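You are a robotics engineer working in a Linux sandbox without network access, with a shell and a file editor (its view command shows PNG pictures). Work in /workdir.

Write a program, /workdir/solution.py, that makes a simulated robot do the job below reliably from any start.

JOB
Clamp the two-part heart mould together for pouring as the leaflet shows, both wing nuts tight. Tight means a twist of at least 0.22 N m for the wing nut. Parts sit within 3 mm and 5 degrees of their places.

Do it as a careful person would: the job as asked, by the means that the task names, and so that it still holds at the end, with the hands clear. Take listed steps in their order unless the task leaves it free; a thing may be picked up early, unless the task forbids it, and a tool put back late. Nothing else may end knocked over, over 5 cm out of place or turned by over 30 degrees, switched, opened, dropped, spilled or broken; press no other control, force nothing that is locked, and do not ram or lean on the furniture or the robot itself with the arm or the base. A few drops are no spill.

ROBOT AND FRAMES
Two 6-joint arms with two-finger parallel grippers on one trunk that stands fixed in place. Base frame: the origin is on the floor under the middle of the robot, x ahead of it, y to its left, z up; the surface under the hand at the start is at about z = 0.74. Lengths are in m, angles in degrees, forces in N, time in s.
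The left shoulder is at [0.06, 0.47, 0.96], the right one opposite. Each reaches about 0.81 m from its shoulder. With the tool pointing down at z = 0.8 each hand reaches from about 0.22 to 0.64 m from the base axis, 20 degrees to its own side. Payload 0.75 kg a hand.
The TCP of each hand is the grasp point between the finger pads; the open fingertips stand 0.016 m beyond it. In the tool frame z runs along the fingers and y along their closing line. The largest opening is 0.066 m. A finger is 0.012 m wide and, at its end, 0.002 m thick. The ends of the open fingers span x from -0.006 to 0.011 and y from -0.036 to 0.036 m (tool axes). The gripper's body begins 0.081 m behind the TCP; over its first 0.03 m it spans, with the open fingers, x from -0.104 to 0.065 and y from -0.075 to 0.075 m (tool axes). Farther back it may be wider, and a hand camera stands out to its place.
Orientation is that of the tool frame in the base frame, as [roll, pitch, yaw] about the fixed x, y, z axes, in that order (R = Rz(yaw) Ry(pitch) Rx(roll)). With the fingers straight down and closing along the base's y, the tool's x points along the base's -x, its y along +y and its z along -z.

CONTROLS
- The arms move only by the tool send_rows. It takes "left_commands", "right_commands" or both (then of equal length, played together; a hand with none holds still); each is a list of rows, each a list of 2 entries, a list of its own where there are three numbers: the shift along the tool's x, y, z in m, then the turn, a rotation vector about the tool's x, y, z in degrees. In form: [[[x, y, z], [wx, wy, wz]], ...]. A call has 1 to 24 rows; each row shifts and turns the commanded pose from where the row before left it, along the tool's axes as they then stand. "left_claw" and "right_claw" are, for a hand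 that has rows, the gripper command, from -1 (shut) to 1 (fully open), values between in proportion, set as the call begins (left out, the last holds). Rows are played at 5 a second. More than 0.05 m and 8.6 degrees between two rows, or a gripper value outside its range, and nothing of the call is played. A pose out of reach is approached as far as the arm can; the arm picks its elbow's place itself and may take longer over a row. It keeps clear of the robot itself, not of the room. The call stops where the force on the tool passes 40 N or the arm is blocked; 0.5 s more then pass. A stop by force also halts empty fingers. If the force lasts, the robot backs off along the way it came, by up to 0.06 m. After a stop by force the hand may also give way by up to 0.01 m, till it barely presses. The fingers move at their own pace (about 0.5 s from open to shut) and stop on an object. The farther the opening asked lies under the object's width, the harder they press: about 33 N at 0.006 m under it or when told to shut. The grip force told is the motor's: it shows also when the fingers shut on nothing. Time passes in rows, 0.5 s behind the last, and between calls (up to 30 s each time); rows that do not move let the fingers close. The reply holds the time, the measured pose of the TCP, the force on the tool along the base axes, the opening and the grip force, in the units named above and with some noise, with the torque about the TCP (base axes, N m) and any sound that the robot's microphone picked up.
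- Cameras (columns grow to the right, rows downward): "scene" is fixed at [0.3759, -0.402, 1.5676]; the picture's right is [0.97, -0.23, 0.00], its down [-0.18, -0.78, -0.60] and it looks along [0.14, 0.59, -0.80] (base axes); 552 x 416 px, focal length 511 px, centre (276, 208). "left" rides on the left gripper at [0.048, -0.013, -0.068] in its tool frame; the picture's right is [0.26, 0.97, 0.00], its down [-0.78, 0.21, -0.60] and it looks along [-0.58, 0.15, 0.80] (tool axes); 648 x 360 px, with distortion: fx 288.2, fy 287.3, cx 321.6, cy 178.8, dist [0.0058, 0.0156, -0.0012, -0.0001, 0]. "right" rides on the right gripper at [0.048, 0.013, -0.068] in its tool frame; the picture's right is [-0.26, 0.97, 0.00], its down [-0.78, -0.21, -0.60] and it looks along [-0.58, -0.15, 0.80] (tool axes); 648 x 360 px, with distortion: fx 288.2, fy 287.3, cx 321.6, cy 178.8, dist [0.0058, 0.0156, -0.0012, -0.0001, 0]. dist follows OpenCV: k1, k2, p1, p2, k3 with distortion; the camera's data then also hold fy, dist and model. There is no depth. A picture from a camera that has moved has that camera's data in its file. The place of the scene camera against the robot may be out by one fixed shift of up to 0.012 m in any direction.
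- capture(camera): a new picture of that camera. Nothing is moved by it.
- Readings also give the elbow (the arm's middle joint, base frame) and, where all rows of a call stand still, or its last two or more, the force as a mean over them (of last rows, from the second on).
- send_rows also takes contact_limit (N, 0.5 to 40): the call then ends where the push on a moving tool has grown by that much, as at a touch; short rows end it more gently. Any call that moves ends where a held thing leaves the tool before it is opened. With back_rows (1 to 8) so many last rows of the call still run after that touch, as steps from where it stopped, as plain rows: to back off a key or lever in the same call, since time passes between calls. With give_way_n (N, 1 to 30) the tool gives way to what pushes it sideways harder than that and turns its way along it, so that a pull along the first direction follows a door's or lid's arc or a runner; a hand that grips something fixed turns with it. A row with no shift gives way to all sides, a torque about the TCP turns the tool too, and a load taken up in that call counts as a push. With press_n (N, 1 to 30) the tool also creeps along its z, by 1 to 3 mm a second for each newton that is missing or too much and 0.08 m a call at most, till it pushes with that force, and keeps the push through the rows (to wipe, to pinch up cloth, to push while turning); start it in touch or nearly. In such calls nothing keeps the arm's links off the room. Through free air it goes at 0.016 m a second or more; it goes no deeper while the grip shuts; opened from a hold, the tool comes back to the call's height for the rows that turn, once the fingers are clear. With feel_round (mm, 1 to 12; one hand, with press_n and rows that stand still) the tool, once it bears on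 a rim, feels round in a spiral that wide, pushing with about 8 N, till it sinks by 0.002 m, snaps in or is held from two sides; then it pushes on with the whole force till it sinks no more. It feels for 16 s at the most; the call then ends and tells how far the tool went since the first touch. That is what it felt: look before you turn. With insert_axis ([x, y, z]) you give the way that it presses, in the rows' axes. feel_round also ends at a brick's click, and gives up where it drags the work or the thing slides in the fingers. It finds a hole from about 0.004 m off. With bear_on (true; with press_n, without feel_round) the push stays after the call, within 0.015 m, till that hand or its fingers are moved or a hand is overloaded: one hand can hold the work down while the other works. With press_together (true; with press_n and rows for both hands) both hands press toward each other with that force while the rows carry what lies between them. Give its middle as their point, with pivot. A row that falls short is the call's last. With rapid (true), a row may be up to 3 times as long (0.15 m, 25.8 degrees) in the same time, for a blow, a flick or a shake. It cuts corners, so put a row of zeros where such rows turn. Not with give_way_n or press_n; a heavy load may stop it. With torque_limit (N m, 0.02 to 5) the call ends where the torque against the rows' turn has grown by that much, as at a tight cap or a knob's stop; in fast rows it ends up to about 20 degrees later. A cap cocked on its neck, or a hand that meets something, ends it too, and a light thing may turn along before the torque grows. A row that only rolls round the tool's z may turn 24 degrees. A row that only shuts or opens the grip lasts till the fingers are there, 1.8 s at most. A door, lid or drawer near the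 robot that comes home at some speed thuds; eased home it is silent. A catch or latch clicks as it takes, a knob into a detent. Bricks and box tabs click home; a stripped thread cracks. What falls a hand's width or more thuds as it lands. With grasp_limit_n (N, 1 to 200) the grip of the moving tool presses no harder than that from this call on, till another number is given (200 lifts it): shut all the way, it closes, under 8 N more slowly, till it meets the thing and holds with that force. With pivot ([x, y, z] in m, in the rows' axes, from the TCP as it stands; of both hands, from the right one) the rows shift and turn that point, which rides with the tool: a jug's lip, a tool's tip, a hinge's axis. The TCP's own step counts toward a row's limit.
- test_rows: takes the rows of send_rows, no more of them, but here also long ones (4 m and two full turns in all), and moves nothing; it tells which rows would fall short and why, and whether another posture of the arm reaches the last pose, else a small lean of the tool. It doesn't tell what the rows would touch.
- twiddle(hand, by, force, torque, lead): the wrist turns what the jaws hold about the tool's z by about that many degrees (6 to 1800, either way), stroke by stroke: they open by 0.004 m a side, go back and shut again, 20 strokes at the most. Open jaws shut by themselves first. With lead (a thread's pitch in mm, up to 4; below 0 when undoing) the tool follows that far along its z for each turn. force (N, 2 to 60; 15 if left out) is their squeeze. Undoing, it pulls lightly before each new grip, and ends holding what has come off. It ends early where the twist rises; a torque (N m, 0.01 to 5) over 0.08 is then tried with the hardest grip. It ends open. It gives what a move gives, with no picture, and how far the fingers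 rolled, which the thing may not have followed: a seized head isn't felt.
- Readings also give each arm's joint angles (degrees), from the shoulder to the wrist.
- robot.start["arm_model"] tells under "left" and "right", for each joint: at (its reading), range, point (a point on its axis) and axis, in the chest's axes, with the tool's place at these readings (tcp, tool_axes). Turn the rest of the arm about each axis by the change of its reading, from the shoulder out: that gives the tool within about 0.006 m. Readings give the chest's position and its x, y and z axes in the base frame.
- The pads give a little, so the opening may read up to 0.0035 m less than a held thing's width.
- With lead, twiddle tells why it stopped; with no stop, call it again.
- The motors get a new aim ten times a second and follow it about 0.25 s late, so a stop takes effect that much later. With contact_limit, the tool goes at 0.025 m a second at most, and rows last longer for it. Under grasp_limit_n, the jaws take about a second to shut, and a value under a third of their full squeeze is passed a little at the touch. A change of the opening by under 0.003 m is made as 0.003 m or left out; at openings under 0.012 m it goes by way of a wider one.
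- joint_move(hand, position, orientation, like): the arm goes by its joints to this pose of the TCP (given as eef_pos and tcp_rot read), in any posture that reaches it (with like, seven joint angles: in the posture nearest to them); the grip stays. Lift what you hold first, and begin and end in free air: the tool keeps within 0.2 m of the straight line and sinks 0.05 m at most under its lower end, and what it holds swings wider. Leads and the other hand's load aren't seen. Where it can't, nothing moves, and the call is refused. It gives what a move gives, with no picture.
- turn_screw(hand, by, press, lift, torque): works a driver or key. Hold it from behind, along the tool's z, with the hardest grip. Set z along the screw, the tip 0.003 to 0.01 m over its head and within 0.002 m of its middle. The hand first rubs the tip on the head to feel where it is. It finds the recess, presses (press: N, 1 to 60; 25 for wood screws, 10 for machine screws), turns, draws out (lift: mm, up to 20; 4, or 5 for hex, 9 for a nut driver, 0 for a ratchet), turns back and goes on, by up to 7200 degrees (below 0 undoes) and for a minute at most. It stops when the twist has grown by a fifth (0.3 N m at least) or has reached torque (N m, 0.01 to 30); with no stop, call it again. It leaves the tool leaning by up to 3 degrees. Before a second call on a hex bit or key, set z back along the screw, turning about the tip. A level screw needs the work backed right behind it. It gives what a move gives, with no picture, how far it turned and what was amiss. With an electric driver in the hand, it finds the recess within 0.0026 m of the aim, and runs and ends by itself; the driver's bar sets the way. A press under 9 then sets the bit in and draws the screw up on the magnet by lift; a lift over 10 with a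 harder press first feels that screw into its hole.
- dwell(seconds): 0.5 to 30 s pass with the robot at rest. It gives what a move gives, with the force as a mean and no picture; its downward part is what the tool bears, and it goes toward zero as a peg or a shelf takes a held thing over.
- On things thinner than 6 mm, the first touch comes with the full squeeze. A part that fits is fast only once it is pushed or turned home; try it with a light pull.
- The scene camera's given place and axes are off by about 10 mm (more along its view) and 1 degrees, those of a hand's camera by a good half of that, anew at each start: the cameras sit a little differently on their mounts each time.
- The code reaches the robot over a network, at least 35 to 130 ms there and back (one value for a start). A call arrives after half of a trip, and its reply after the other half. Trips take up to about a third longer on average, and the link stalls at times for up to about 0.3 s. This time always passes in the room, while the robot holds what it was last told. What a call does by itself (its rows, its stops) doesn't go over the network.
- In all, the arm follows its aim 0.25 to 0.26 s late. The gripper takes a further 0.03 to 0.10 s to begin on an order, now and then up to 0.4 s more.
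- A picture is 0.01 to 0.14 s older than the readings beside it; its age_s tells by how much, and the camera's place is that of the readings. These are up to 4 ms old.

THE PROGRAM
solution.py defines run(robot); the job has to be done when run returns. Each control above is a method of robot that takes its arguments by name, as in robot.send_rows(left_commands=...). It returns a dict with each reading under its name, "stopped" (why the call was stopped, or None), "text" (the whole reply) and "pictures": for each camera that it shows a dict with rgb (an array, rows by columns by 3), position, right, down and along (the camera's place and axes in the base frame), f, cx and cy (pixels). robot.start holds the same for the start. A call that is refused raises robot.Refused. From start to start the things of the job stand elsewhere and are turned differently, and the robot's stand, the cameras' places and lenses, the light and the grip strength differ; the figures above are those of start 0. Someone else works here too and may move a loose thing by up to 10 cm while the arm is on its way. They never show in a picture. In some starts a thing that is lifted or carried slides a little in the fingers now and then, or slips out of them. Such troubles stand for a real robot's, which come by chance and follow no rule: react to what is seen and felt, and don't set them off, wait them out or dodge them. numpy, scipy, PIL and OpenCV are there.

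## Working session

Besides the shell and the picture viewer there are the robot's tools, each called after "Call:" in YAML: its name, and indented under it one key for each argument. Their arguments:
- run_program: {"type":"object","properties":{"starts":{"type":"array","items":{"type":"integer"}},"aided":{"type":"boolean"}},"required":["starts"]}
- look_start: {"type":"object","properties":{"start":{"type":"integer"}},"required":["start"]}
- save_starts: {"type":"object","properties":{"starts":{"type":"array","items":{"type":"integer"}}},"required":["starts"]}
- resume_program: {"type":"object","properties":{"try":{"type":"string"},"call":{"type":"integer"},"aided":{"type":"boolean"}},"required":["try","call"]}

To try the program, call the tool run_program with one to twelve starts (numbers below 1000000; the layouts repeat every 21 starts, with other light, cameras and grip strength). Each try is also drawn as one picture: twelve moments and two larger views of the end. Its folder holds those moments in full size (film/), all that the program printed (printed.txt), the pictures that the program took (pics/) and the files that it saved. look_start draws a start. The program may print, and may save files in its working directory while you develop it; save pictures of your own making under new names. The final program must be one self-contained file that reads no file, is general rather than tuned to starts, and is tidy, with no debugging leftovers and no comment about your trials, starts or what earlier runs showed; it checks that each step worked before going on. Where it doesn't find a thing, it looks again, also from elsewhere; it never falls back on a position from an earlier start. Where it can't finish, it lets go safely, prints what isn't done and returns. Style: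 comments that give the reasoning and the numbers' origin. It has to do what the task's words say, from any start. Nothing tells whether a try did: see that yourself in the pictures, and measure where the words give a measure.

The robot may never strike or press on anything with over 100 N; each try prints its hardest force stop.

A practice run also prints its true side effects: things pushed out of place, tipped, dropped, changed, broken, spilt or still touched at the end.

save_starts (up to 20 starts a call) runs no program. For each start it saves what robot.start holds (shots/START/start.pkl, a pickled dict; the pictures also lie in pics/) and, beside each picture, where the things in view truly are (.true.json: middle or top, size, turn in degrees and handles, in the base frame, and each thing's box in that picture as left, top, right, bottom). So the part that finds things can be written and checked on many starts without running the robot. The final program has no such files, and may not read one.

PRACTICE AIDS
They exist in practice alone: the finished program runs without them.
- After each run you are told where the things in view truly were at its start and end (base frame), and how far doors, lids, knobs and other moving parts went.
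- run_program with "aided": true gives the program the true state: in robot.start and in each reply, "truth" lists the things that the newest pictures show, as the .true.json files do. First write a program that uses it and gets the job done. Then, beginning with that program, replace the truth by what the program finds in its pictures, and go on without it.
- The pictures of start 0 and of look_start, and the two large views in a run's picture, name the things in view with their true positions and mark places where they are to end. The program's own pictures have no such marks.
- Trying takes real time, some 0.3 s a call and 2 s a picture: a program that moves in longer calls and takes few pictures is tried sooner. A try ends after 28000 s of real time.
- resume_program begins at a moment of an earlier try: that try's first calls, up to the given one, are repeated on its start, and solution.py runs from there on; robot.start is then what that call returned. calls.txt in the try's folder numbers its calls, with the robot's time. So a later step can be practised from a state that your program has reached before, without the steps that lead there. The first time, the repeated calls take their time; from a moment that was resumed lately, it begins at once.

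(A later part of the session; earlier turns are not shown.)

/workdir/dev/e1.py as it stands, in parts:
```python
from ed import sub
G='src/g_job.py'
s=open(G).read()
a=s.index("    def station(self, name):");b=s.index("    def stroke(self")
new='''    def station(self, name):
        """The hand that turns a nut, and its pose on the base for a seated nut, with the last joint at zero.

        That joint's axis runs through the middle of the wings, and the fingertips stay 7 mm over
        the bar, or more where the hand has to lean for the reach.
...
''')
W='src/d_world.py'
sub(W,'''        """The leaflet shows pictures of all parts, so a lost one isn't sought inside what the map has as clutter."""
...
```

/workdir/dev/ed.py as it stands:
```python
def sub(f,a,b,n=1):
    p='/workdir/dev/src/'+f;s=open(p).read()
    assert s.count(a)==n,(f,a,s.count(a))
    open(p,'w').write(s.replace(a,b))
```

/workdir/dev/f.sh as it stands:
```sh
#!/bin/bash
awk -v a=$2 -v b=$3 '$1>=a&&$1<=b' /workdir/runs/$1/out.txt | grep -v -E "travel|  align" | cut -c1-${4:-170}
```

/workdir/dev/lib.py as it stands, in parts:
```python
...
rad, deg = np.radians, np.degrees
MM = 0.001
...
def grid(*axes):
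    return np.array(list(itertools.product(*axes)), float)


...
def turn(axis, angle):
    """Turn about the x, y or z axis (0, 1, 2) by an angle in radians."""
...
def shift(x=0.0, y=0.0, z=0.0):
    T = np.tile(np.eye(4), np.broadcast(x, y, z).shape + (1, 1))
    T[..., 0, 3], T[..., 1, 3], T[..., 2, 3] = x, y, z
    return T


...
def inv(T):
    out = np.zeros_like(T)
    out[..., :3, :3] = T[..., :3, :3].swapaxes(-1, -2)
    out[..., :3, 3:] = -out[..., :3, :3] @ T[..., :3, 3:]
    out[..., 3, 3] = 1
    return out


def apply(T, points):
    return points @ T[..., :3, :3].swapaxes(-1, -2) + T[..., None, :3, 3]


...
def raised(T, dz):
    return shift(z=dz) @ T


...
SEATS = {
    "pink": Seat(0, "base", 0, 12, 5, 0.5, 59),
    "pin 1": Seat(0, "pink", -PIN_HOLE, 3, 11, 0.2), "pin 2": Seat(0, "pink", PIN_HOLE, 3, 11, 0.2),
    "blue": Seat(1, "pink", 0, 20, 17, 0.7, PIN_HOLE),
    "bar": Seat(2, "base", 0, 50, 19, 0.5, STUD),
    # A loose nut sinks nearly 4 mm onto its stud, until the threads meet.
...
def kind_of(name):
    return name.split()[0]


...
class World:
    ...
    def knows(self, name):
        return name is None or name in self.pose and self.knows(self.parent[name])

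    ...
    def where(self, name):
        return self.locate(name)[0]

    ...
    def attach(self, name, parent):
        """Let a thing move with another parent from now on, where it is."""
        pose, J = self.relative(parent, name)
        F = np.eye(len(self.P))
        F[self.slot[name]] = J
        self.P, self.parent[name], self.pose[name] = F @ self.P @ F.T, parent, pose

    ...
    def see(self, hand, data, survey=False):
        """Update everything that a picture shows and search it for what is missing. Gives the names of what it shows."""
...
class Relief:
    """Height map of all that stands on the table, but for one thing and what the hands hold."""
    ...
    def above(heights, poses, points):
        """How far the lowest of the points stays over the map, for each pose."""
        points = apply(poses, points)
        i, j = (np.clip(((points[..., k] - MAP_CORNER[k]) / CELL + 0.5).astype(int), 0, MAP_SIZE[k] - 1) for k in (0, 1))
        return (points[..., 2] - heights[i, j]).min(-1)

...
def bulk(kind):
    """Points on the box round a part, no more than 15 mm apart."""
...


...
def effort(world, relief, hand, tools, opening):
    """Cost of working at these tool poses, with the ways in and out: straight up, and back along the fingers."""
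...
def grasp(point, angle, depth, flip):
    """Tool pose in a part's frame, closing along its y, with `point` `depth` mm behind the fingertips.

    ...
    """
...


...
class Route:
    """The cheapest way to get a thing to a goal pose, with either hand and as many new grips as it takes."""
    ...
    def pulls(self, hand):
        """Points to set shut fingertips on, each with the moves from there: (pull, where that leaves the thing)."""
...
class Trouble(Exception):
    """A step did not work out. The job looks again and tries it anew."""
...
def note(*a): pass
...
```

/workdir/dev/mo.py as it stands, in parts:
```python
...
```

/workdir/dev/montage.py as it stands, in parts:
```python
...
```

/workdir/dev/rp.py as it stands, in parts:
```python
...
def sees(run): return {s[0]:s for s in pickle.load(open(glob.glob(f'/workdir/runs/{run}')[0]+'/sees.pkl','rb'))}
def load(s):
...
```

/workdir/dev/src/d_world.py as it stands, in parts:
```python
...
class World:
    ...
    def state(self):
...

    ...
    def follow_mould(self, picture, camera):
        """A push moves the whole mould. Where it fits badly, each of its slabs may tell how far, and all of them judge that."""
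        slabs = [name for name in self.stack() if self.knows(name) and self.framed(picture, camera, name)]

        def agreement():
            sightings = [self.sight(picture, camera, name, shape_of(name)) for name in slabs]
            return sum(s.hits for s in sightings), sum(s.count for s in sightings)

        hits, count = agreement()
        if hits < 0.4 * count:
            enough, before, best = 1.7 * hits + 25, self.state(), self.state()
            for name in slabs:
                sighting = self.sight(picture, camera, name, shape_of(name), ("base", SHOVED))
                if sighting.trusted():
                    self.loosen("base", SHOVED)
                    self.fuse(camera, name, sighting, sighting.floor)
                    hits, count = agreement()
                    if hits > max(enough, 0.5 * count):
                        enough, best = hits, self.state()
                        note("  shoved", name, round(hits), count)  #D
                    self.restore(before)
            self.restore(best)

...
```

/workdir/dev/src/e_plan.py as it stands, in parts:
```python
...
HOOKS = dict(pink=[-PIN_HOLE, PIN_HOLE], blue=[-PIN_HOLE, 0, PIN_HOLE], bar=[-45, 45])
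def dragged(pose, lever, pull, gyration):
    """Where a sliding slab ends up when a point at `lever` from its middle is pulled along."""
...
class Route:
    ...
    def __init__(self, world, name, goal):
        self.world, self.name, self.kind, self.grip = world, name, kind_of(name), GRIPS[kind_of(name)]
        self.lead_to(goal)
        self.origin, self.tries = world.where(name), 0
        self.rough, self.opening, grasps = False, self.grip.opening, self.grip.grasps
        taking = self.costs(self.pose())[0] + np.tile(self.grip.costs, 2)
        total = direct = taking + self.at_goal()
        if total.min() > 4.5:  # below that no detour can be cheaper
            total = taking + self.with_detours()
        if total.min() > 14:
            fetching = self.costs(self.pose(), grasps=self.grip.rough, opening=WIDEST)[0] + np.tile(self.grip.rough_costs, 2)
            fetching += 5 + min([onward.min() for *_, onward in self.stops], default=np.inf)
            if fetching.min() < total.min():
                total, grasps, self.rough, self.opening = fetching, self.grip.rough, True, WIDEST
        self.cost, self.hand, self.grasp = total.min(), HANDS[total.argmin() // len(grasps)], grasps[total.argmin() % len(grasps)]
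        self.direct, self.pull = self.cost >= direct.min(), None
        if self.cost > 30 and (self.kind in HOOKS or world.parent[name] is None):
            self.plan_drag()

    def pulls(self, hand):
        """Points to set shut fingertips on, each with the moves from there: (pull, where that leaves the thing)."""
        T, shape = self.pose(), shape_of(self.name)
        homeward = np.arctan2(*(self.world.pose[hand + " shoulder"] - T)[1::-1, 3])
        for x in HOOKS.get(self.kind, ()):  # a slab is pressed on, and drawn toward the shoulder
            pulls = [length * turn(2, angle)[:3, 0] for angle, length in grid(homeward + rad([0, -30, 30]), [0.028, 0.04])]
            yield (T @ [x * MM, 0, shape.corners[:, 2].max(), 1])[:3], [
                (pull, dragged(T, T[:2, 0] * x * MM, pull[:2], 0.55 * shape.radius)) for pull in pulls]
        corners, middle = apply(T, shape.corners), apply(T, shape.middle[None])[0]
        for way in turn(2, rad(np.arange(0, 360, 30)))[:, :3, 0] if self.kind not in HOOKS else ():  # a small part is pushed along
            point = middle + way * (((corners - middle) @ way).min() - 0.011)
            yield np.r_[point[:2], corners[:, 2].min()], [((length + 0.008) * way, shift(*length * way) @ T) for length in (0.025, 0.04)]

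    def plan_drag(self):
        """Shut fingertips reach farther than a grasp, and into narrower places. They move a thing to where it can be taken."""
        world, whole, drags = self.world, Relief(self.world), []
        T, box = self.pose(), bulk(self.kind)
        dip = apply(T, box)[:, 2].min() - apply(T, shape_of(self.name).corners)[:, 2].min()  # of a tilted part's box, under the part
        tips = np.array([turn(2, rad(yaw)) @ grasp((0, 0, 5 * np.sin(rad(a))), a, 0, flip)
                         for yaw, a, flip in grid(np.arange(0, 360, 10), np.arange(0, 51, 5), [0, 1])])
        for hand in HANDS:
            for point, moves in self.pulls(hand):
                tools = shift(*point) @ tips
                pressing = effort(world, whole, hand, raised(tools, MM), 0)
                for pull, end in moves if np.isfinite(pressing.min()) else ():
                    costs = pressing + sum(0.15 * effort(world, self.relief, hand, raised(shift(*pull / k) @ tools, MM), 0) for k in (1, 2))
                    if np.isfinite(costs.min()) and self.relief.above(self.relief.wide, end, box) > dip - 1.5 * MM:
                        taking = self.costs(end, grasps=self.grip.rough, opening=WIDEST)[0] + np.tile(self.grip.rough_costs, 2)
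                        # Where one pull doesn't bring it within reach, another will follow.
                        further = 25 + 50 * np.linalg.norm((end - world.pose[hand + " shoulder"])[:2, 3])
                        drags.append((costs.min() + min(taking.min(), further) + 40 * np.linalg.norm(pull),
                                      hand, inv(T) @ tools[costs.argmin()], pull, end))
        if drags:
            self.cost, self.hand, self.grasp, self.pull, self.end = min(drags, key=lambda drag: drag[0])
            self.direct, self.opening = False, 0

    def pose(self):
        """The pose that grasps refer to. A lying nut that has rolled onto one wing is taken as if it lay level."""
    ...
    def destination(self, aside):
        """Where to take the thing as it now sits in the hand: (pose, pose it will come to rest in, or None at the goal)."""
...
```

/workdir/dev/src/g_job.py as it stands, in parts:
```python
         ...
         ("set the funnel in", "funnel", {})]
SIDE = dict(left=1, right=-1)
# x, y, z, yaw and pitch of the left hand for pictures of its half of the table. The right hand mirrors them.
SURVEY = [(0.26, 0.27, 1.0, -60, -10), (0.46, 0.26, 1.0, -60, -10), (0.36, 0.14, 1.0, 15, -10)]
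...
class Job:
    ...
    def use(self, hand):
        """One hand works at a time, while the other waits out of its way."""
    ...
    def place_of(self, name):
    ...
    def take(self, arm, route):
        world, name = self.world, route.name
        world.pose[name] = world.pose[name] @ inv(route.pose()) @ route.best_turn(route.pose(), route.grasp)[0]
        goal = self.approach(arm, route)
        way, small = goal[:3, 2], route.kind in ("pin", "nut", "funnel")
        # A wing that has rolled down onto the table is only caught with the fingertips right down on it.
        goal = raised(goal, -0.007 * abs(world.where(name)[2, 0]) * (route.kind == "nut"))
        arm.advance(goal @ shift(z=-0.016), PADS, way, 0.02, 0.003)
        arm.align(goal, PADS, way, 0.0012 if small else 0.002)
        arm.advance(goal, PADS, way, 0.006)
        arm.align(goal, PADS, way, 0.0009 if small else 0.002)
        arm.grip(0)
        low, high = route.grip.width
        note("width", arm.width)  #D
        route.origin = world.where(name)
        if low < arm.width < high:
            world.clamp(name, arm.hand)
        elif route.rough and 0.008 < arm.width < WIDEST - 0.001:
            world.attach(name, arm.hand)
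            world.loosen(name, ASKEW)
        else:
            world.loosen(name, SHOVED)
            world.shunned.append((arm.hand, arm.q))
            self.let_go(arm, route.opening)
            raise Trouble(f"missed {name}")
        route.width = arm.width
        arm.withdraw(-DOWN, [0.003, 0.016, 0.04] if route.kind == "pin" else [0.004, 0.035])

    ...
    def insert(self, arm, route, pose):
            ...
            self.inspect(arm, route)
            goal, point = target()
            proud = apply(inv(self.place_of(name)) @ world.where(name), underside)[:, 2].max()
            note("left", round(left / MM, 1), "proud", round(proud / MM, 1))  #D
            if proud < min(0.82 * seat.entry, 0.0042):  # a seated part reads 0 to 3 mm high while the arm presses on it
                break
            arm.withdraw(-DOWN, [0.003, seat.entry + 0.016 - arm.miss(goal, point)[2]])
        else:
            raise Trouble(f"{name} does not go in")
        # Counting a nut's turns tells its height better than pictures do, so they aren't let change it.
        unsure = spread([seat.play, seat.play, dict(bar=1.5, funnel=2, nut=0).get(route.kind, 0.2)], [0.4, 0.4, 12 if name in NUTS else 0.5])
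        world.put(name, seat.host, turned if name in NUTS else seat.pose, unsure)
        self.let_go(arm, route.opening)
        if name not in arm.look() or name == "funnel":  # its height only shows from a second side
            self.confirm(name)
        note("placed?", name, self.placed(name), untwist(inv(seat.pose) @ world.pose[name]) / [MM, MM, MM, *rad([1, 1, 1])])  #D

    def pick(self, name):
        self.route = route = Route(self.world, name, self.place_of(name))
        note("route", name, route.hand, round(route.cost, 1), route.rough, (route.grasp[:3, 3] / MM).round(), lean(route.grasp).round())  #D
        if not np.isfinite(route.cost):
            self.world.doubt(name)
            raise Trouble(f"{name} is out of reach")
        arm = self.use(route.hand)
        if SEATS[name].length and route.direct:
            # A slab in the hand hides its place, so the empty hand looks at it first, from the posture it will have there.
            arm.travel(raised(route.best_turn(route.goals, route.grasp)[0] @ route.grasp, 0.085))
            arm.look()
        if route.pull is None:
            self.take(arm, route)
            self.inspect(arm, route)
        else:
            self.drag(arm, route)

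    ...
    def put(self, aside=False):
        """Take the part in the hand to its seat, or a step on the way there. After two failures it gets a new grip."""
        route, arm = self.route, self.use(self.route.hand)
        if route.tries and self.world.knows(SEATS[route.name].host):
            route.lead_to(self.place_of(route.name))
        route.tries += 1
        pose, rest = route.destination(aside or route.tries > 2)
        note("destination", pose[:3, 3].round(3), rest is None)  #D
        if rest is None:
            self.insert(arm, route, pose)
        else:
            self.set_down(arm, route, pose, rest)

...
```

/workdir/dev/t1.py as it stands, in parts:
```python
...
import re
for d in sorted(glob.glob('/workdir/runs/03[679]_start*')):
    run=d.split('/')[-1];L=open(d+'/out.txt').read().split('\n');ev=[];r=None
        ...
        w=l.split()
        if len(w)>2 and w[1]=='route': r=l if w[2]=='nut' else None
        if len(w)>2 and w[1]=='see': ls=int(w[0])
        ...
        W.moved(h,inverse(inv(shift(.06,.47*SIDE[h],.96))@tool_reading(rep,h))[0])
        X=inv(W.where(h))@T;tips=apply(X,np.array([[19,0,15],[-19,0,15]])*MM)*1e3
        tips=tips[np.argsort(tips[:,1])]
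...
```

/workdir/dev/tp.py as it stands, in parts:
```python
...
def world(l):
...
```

```bash
cd /workdir/dev; sed -e "s/03\[679\]_start/041_start/" -e "s/if len(w)>2 and w\[1\]=='route': r=l if w\[2\]=='nut' else None/if len(w)>3 and w[1]=='route': r=l\n        if len(w)>3 and w[2]=='lay': r='0 route nut '+w[4]+' ? 0 L 0'/" -e "s/X=inv(W.where(h))@T/X=inv(W.where(h))@T;print('   tips over table',(apply(W.where(h),np.array([[x,y*W.opening[h]\/2e-3,16.5] for y in (-1,1) for x in (-1.8,8.2)])*MM)[:,2]*1e3-740).round(1),rep[h+'_contact_force'])/" t1.py > t3.py; OMP_NUM_THREADS=1 python3 t3.py; ./f.sh 041_start70 47 64 200;  ./f.sh 041_start72 82 96 200
```

```text
   tips over table [0.8 5.7 0.6 5.5] [1.3, 0.5, 4.7]
041_start63 92 r w 30.2 tilt   90 roll  18 lean  29 T g 111.0 [  3.5 -12.7   3.9] [19.2 13.6 26.3]
   tips over table [0.  0.7 0.2 0.8] [-2.5, -0.4, 4.4]
041_start67 59 r w 12.2 tilt   91 roll  18 lean   4 L g 0 [  3.  -18.3   3. ] [ 2.  17.9 14.8]
   tips over table [9.1 9.1 9.1 9. ] [-9.7, -1.5, 3.1]
041_start67 90 r w 37.8 tilt    0 roll  -0 lean   0 F g 0.0 [  3.3 -18.7  10.5] [ 3.3 19.3 10.5]
   tips over table [0.7 3.1 0.9 3.3] [-1.3, 2.0, 5.4]
041_start67 151 l w 12.5 tilt   91 roll -19 lean  14 L g 0 [  1.7 -18.2  15.7] [ 4.9 17.9  4.1]
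   tips over table [0.8 0.4 0.7 0.4] [-4.0, 4.3, 2.4]
041_start67 183 l w 37.8 tilt  117 roll  -2 lean   2 F g 115.0 [  3.1 -19.3  13.2] [ 3.6 18.6 12.1]
   tips over table [1.5 0.5 1.4 0.4] [0.2, -0.1, 6.0]
041_start70 60 r w  0.0 tilt   90 roll -19 lean   6 L g 0 [  4.2 -18.5  14.8] [ 3.  17.4  2.4]
   tips over table [9.4 9.4 9.3 9.3] [0.6, 0.4, 3.1]
041_start70 90 r w 37.6 tilt    0 roll   0 lean   0 F g 0.0 [  3.2 -19.3  10.8] [ 3.1 18.7 10.7]
   tips over table [3.3 0.3 5.2 2.2] [0.6, -0.6, 3.5]
041_start70 154 r w  0.0 tilt   93 roll  18 lean  18 T g 76.0 [ -5.8 -17.4   7.2] [11.2 15.7 15. ]
   tips over table [1.2 4.9 0.7 4.5] [-1.6, -1.4, 5.4]
041_start72 64 r w 37.4 tilt   92 roll   5 lean  22 L g 0 [  2.7 -18.8  13.7] [ 3.6 19.  10. ]
   tips over table [0.1 1.4 0.1 1.4] [1.1, 0.2, 7.2]
041_start72 144 l w  0.0 tilt   92 roll -18 lean   7 L g 0 [  3.9 -18.2   3.2] [ 2.9 17.9 14.9]
   tips over table [0.6 0.1 1.3 0.9] [-5.7, 5.0, 4.2]
041_start72 178 l w 37.6 tilt  117 roll   1 lean   3 F g 115.0 [  3.  -18.4  12.3] [ 2.5 19.6 13.3]
  47   see r base:0.87/45[2.5 0.5 0.2 0.1 0.1] nut 1:0.93/92[2.  0.7 0.6 0.5 0.2]
  47   swept [ 4.64 -8.87  0.35] planned [ 12.5  -21.65   0.  ] [-0.33  0.94 -0.  ]
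  47 ===== lay nut 1 0.3478650779113117 [-0.33  0.94 -0.  ]
  51   see r funnel!:0.39/39 nut 1:0.95/96[2.  0.7 0.7 0.4 0.3]
  54   see r nut 1:0.95/123[2.1 0.7 0.8 0.4 0.3]
  55   advance [(-0.1, 0.5, 0.5)]
  58   advance [(-0.8, 0.5, 10.4), (-0.0, 1.1, 5.1), (0.6, 0.7, 0.1)]
  60 width 0.0
  64 TROUBLE missed nut 1
  82   see r nut 1:0.93/114[-1.6  2.1  0.3 -0.1  0. ]
  82 ===== stand nut 1 [ 0.3   0.95 -0.  ]
  82 route nut 1 right 6.9 False [ 0. 11. 17.] 65.0
  85   see r base:0.94/40[-3.   2.   0.4  0.4  0.1] nut 1:0.88/92[-1.9  1.6  0.3  0.2  0. ]
  88   see r nut 1:0.81/119[-1.9  1.6  0.3  0.3  0. ]
  89   advance [(-0.4, 0.2, 0.7)]
  94   advance [(4.0, -2.1, 9.7), (1.9, -0.8, 4.4), (1.1, -0.4, 1.9), (1.1, -0.4, 1.9), (1.4, -0.4, 1.8)]
  95   TEXT ['stops so far: 1, the hardest at 40 N']
  95 STOP stopped in row 1 (right hand): the force on the tool passed its limit at 40 N (the readings are from after the stop); the commanded pose is now the measured one
  95 TROUBLE stopped in row 1 (right hand): the force on the tool passed its limit at 40 N (the readings are from after the stop); the commanded pose is now the measured one
  96   TEXT ['stops so far: 1, the hardest at 40 N']
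```

```bash
cd /workdir/dev; python3 - <<'EOF'
from ed import sub
sub('g_job.py','''        # A wing that has rolled down onto the table is only caught with the fingertips right down on it.
        goal = raised(goal, -0.007 * abs(world.where(name)[2, 0]) * (route.kind == "nut"))
''','')
EOF
./mk.py; cat > t2.py <<'EOF'
from rp import *
import time,zlib
run='041_start63'
S=sees(run);print(sorted(S));n=39 if 39 in S else 40
W,h,data,t=load(S[n]);W.see(h,data)
print(W.where('nut 1'),W.where('funnel'))
t0=time.time();r=Route(W,'nut 1',W.where('base')@SEATS['nut 1'].pose);print(time.time()-t0,r.cost,r.hand,r.pull)
whole=Relief(W)
tips = np.array([turn(2, rad(yaw)) @ grasp((0, 0, 5 * np.sin(rad(a))), a, 0, flip) for yaw, a, flip in grid(np.arange(0, 360, 10), np.arange(0, 51, 5), [0, 1])])
for point,moves in r.pulls('right'):
    tools=shift(*point)@tips;p=effort(W,whole,'right',raised(tools,MM),0)
    print(point*1e3,p.min().round(1),[((p+sum(effort(W,r.relief,'right',raised(shift(*pull/k)@tools,MM),0) for k in (1,2))).min().round(1),round(r.relief.above(r.relief.wide,end,bulk('nut'))*1e3,1)) for pull,end in moves])
cv2.imwrite('/workdir/view/a.png',cv2.imread(f'/workdir/runs/{run}/v{n:04d}.jpg'))
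EOF
OMP_NUM_THREADS=1 python3 t2.py
```

```text
[4, 7, 10, 14, 17, 20, 25, 28, 36, 40, 46, 51, 54, 69, 73, 76, 79, 96, 101, 111]
[[-0.66 -0.32 -0.68  0.4 ]
 [-0.75  0.33  0.57 -0.09]
 [ 0.04  0.89 -0.46  0.75]
 [ 0.    0.    0.    1.  ]] [[ 1.   -0.04 -0.    0.43]
 [ 0.04  1.    0.   -0.08]
 [ 0.   -0.    1.    0.74]
 [ 0.    0.    0.    1.  ]]
10.14885401725769 inf left None
[368.01 -82.92 739.92] 0.0 [(np.float64(inf), np.float64(-56.1)), (np.float64(inf), np.float64(-56.1))]
[370.53 -98.6  739.92] 0.0 [(np.float64(inf), np.float64(-56.1)), (np.float64(inf), np.float64(-56.1))]
[ 382.81 -108.68  739.92] 0.0 [(np.float64(inf), np.float64(-56.1)), (np.float64(inf), np.float64(-56.1))]
[ 397.69 -108.04  739.92] 0.1 [(np.float64(inf), np.float64(-51.2)), (np.float64(inf), np.float64(-46.4))]
[ 409.65 -103.63  739.92] 2.4 [(np.float64(inf), np.float64(-46.4)), (np.float64(inf), np.float64(-6.0))]
[418.27 -94.8  739.92] inf [(np.float64(inf), np.float64(-46.4)), (np.float64(inf), np.float64(-6.0))]
[421.61 -82.92 739.92] inf [(np.float64(inf), np.float64(-46.4)), (np.float64(inf), np.float64(-6.0))]
[422.57 -68.55 739.92] inf [(np.float64(inf), np.float64(-46.4)), (np.float64(inf), np.float64(-6.0))]
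[413.13 -56.17 739.92] inf [(np.float64(inf), np.float64(-56.1)), (np.float64(inf), np.float64(-6.0))]
[397.69 -52.41 739.92] 0.2 [(np.float64(inf), np.float64(-56.1)), (np.float64(inf), np.float64(-56.1))]
[384.51 -60.08 739.92] 0.0 [(np.float64(inf), np.float64(-56.1)), (np.float64(inf), np.float64(-56.1))]
[376.92 -70.92 739.92] 0.0 [(np.float64(inf), np.float64(-56.1)), (np.float64(inf), np.float64(-56.1))]
```

```bash
cd /workdir/dev; python3 - <<'EOF'
from ed import sub
P='e_plan.py';G='g_job.py'
sub(P,'''        self.direct, self.pull = self.cost >= direct.min(), None
        if self.cost > 30 and (self.kind in HOOKS or world.parent[name] is None):
            self.plan_drag()
''','''        self.direct, self.pull = self.cost >= direct.min(), None
''')
sub(P,'''for length in (0.025, 0.04)]''','''for length in (0.025, 0.04)]''')
sub(P,'''[((length + 0.008) * way, shift(*length * way) @ T)''','''[((length + 0.018) * way, shift(*length * way) @ T)''')
sub(P,'''        T, box = self.pose(), bulk(self.kind)
''','''        T, box, heights = self.pose(), bulk(self.kind), self.relief.wide if self.kind in HOOKS else self.relief.near
''')
sub(P,'''self.relief.above(self.relief.wide, end, box)''','''self.relief.above(heights, end, box)''')
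sub(G,'''    def pick(self, name):
        self.route = route = Route(self.world, name, self.place_of(name))
        note(''','''    def plan(self, name):
        """A route for a part. Where no grasp gets at it, a neighbour is put aside, or else the part is dragged."""
        world = self.world
        route, outline = Route(world, name, self.place_of(name)), apply(world.where(name), bulk(kind_of(name)))
        for other in SEATS if np.isinf(route.cost) else ():
            if other != name and world.knows(other) and world.parent[other] is None:
                apart = np.linalg.norm((apply(world.where(other), bulk(kind_of(other)))[:, None] - outline)[..., :2], axis=2).min()
                if apart < 0.022 and (aside := Route(world, other, world.where(other))).cost < DEAR:
                    return aside
        if route.cost > DEAR and (route.kind in HOOKS or world.parent[name] is None):
            route.plan_drag()
        return route

    def pick(self, name):
        self.route = route = self.plan(name)
        name = self.world.watched = route.name
        note(''')
sub(G,'''        route, arm = self.route, self.use(self.route.hand)
        if route.tries''','''        route, arm = self.route, self.use(self.route.hand)
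        self.world.watched = route.name
        if route.tries''')
sub(G,'''SIDE = dict(left=1, right=-1)
''','''DEAR = 30  # a route that costs more has the arm at the ends of its range
SIDE = dict(left=1, right=-1)
''')
EOF
./mk.py; cat > t2.py <<'EOF'
from rp import *
import time,zlib
run='041_start63'
S=sees(run);n=40
W,h,data,t=load(S[n]);W.see(h,data)
job=Job.__new__(Job);job.world=W
t0=time.time();r=job.plan('nut 1');print(time.time()-t0,r.name,r.cost,r.hand,r.pull)
W.attach('funnel',r.hand);W.pose['funnel']=inv(r.grasp)
p,rest=r.destination(True);print(p,rest,time.time()-t0)
EOF
OMP_NUM_THREADS=1 python3 t2.py; ./f.sh 039_start151 150 420 150 | grep -E "=====|TROUBLE|left|placed|route|width"
```

```text
9.731705904006958 funnel 0.013909781922991 right None
[[-0.98  0.17  0.    0.33]
 [-0.17 -0.98  0.   -0.41]
 [ 0.    0.    1.    0.74]
 [ 0.    0.    0.    1.  ]] [[-0.98  0.17  0.    0.33]
 [-0.17 -0.98  0.   -0.41]
 [ 0.    0.    1.    0.74]
 [ 0.    0.    0.    1.  ]] 13.010525465011597
 157 width 0.0048
 182 left 0.1 proud 0.1
 188 placed? pin 2 True [ 0.09  0.15  0.01 -0.21  0.03 -0.01]
 188 ===== lay the blue half on t=166.7 real=248
 188 route blue left 5.2 False [-4.  0. 24.] 25.0
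 200 width 0.0536
 220 route blue right 0.1 False [ 2.  0. 23.] 5.0
 236 width 0.0536
 269 left 14.1 proud 17.2
 298 left 10.6 proud 11.2
 326 left 11.1 proud 11.4
 354 left 13.7 proud 17.6
 356 TROUBLE blue does not go in
 389 left 10.9 proud 11.4
```

```bash
cd /workdir/dev; ./f.sh 039_start151 236 300 170; ./f.sh 039_start151 356 520 150 | grep -E "=====|TROUBLE|left|placed|route|width|dest"
```

```text
 236 width 0.0536
 240   shoved pink 29 29
 240   see r pink:0.99/29[-3.4  6.5 -0.2 -1.   0.2] blue^:0.92/142[-4.4 -8.7  0.4 -0.2  0.1]
 240 destination [ 0.36 -0.12  0.77] True
 244   see r blue^:0.92/143[-6.1 -9.5  0.6 -1.1  0.3]
 246   advance [(1.2, 0.4, 16.5), (0.7, 0.7, 0.3)]
 248   see r blue^:0.92/143[-5.7 -9.5  0.9 -0.9  0.3]
 250   advance [(0.8, 1.1, 2.2), (0.2, 0.6, -0.0)]
 252   advance [(0.5, 0.9, 21.4), (0.8, 1.3, 21.1)]
 253   feel [-0.41  0.37] [-0.73 -0.87 17.11] 0.4
 254   feel [ 0.07 -0.77] [ 0.33 -0.57 16.92] 0.2
 255   feel [0.58 0.76] [ 0.6   0.41 17.  ] 0.4
 256   feel [-1.08 -0.19] [ 0.07  0.1  17.01] 1.1
 257   feel [ 1.04 -0.66] [ 1.39 -0.27 17.16] 1.1
 258   feel [-0.35  1.3 ] [-0.3   0.96 17.19] 1.3
 259   feel [-0.67 -1.29] [-1.15 -2.88 16.44] 0.3
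 260   feel [1.46 0.53] [ 2.15  0.01 16.18] 0.3
 261   feel [-1.53  0.63] [-2.   -0.46 15.44] 0.1
 262   feel [ 0.74 -1.58] [-0.06 -1.2  15.21] 0.6
 263   feel [0.55 1.74] [ 1.2   1.93 15.41] 0.5
 264   feel [-1.65 -0.96] [-1.6  -0.86 14.56] 0.5
 265   feel [ 1.94 -0.42] [ 1.24  0.47 14.56] 0.9
 266   feel [-1.18  1.68] [-0.74  1.11 14.11] 1.3
 269   upset blue
 269   see r blue^:0.87/147[-6.1 -8.9  1.2 -0.4  0.4]
 269 left 14.1 proud 17.2
 272   advance [(-0.6, 1.3, -0.3)]
 274   see r blue^:0.92/147[-5.5 -8.8  0.8 -0.9  0.3]
 275   advance [(0.3, 0.8, 1.3)]
 281   advance [(-0.1, 0.2, 20.7), (0.2, 0.6, 19.1), (0.4, 0.5, 16.3), (0.7, 1.0, 15.1), (0.8, 1.0, 14.9)]
 282   feel [-0.41  0.37] [-0.5  -0.42 11.17] 0.7
 283   feel [ 0.07 -0.77] [ 0.84 -1.77 11.37] 0.0
 284   feel [0.58 0.76] [ 0.51 -0.32 10.93] 0.7
 285   feel [-1.08 -0.19] [-0.05  0.01 10.92] 1.3
 286   feel [ 1.04 -0.66] [ 2.11 -0.85 11.21] 0.7
 287   feel [-0.35  1.3 ] [ 1.89 -0.22 10.92] 2.3
 288   feel [-0.67 -1.29] [-0.54 -2.17 10.95] 2.1
 289   feel [1.46 0.53] [ 2.98  0.9  11.21] 1.4
 290   feel [-1.53  0.63] [-0.79 -1.16 10.7 ] 1.8
 291   feel [ 0.74 -1.58] [ 2.1  -1.01 11.06] 1.1
 292   feel [0.55 1.74] [ 1.81  0.59 10.84] 2.1
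 293   feel [-1.65 -0.96] [-1.12 -1.44 10.56] 2.2
 294   feel [ 1.94 -0.42] [ 2.38  0.13 10.73] 1.9
 295   feel [-1.18  1.68] [ 0.47  0.25 10.6 ] 3.1
 298   see r blue^:0.83/147[-6.  -9.1  0.9 -0.5 -0.5]
 298 left 10.6 proud 11.2
 356 TROUBLE blue does not go in
 358 destination [ 0.36 -0.1   0.77] True
 389 left 10.9 proud 11.4
 422 left 10.7 proud 11.4
 451 left 11.0 proud 11.3
 481 left 13.1 proud 17.2
 483 TROUBLE blue does not go in
 485 destination [ 0.33 -0.    0.74] False
 499 route blue right 0.1 False [ 5.  0. 23.] 5.0
 513 width 0.0536
 517 destination [ 0.36 -0.1   0.77] True
```

```bash
cd /workdir/dev; ./f.sh 039_start151 186 240 170 | grep see; ./f.sh 039_start151 354 392 170 | grep -E "see|shoved|upset"; ./f.sh 039_start151 483 560 170 | grep -E "see|shoved|upset|left"; python3 mo.py 039_start151 227 240 358 517
```

```text
 188   see r pink:0.50/121[ -2.1 -10.5  -0.   -0.7   0.1] pin 2:0.86/68[ -2.1 -10.9  -0.    0.    0.3]
 192   see l blue:0.96/155[ -1.  -11.2   0.2  -0.8   0. ]
 195   see l blue:0.96/163[ -1.5 -10.9   0.2  -0.7   0.1]
 204   see l blue^:0.87/142[ -2.3 -11.2   0.6  -0.7   0. ]
 208   see l pink!:0.00/11 blue^:0.92/142[-6.7 -8.9  0.5 -1.2 -0.8]
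 220   see l pink!:0.35/25 blue:0.97/161[-4.5 -8.5  0.1 -1.2  0. ]
 224   see r pink:0.97/105[-5.4 -9.1  0.  -0.7  0.1] blue:0.84/20[-4.1 -8.3  0.1 -1.1  0. ]
 228   see r pink!:0.43/67 blue:0.97/156[-4.  -8.4  0.2 -1.   0. ]
 231   see r pink!:0.00/30 blue:0.96/158[-4.  -8.4  0.2 -1.   0. ]
 240   see r pink:0.99/29[-3.4  6.5 -0.2 -1.   0.2] blue^:0.92/142[-4.4 -8.7  0.4 -0.2  0.1]
 354   upset blue
 354   see r blue^:0.90/148[-6.2 -9.   0.1 -0.8  0. ]
 361   see r blue^:0.92/148[-6.3 -9.1  1.3 -0.8  0.1]
 365   see r blue^:0.91/148[-6.4 -8.8  0.6 -0.9 -0.5]
 389   see r blue^:0.87/148[-5.6 -9.7  1.  -0.5 -0.1]
 489   see r pink!:0.73/19 blue^:0.91/148[-4.6 -9.2  0.8 -0.5  0.4]
 499   see r pink!:0.20/44 blue:0.98/156[-4.8 -9.   0.1 -0.8  0. ] pin 1!:0.22/81
 502   shoved base 173 258
 502   shoved pink 177 258
 502   see r pink:0.52/137[-5.7 -9.7 -0.4 -0.6  0.6] blue:0.94/170[-4.5 -8.9  0.1 -0.8  0. ] pin 1!:0.33/52
 505   see r pink!:0.64/8 blue:0.91/144[-4.5 -8.9  0.1 -0.8  0. ]
 508   see r blue:0.97/156[-4.5 -8.9  0.1 -0.8  0. ]
 517   see r blue^:0.88/141[-4.1 -8.8  0.9 -1.   0.2]
 521   see r blue^:0.72/139[-5.4 -9.2  1.2 -0.2  0.3]
 525   see r blue^:0.89/139[-5.4 -9.4  0.4 -0.5 -0.4]
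 552   see r blue^:0.89/139[-5.7 -9.5  0.5 -1.   0.4]
 552 left 0.8 proud 1.2
 558   see r blue:0.96/150[-5.8 -9.4 -0.2 -0.8  0.5][ WARN:0@0.007] global loadsave.cpp:275 findDecoder imread_('/workdir/runs/039_start151/v0227.jpg'): can't open/read file: check file path/integrity
[ WARN:0@0.009] global loadsave.cpp:275 findDecoder imread_('/workdir/runs/039_start151/v0358.jpg'): can't open/read file: check file path/integrity
Traceback (most recent call last):
  File "/workdir/dev/mo.py", line 12, in <module>
    w=ims[0].shape[1];cols=2 if len(ims)<=4 and not crop else 3 if len(ims)<=9 and not crop else 4
      ^^^^^^^^^^^^
AttributeError: 'NoneType' object has no attribute 'shape'
```

```bash
cd /workdir/dev; python3 mo.py 039_start151 228 231 240 244; cat mo.py
```

```text
# mo.py run n n ... [run n n ...]   (crop=x0,y0,x1,y1 in 648x360 px)
import sys,cv2,glob
from montage import montage
ims=[];crop=None
for a in sys.argv[1:]:
    if a.startswith('crop='): crop=[int(int(v)*1.5) for v in a[5:].split(',')]
    elif '_' in a: d=glob.glob('/workdir/runs/'+a)[0]
    else:
        im=cv2.imread(f'{d}/v{int(a):04d}.jpg')
        if crop: im=im[crop[1]:crop[3],crop[0]:crop[2]].copy();cv2.putText(im,a,(4,22),0,.8,(255,255,255),2)
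        ims.append(im)
w=ims[0].shape[1];cols=2 if len(ims)<=4 and not crop else 3 if len(ims)<=9 and not crop else 4
montage(ims,'/workdir/view/a.png',cols,min(1.5,1600/cols/w))
```

View /workdir/view/a.png

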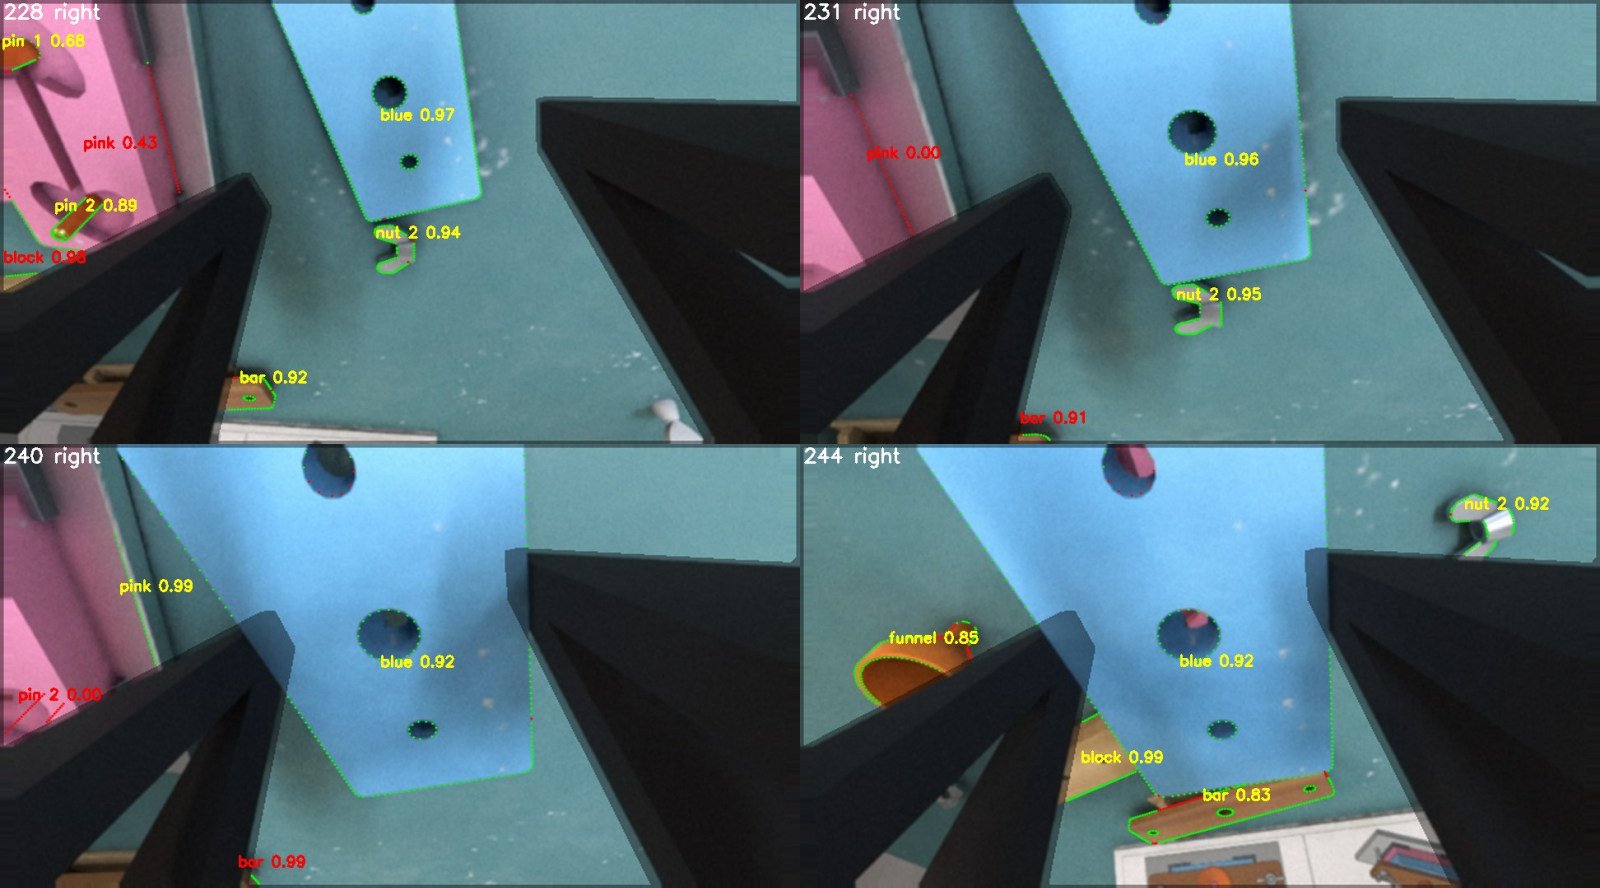

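```bash
cd /workdir/runs; grep " shoved" 03[4-9]_start*/out.txt | awk '{split($1,a,"/"); k=a[1]" "$2; if($5>h[k]){h[k]=$5;l[k]=$4" "$5" "$6}} END{for(k in h) print k, l[k]}' | sort -k4 -n | head -30
```

```text
039_start167 110 pink 28 28
039_start151 240 pink 29 29
037_start142 145 pink 33 39
037_start142 165 base 55 109
037_start136 632 bar 81 131
039_start160 711 blue 109 129
037_start129 796 blue 119 130
037_start140 666 bar 119 154
039_start160 696 bar 128 157
039_start167 132 pink 147 158
039_start151 502 pink 177 258
039_start160 741 base 194 216
039_start167 647 blue 218 247
039_start160 863 base 237 317
```

```bash
cd /workdir/dev; python3 - <<'EOF'
from ed import sub
sub('d_world.py','''enough, before, best = 1.7 * hits + 25, self.state(), self.state()
''','''enough, before, best = 1.7 * hits + 45, self.state(), self.state()  # more than a single edge could give
''')
sub('g_job.py','''        else:
            raise Trouble(f"{name} does not go in")
''','''        else:
            route.tries += seat.length > 0  # a slab hides its place, so it is set down to have a look at that
            raise Trouble(f"{name} does not go in")
''')
EOF
./mk.py tr=8 n=1300; rm -rf src_042; cp -r src src_042
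```

```text
(no output)
```

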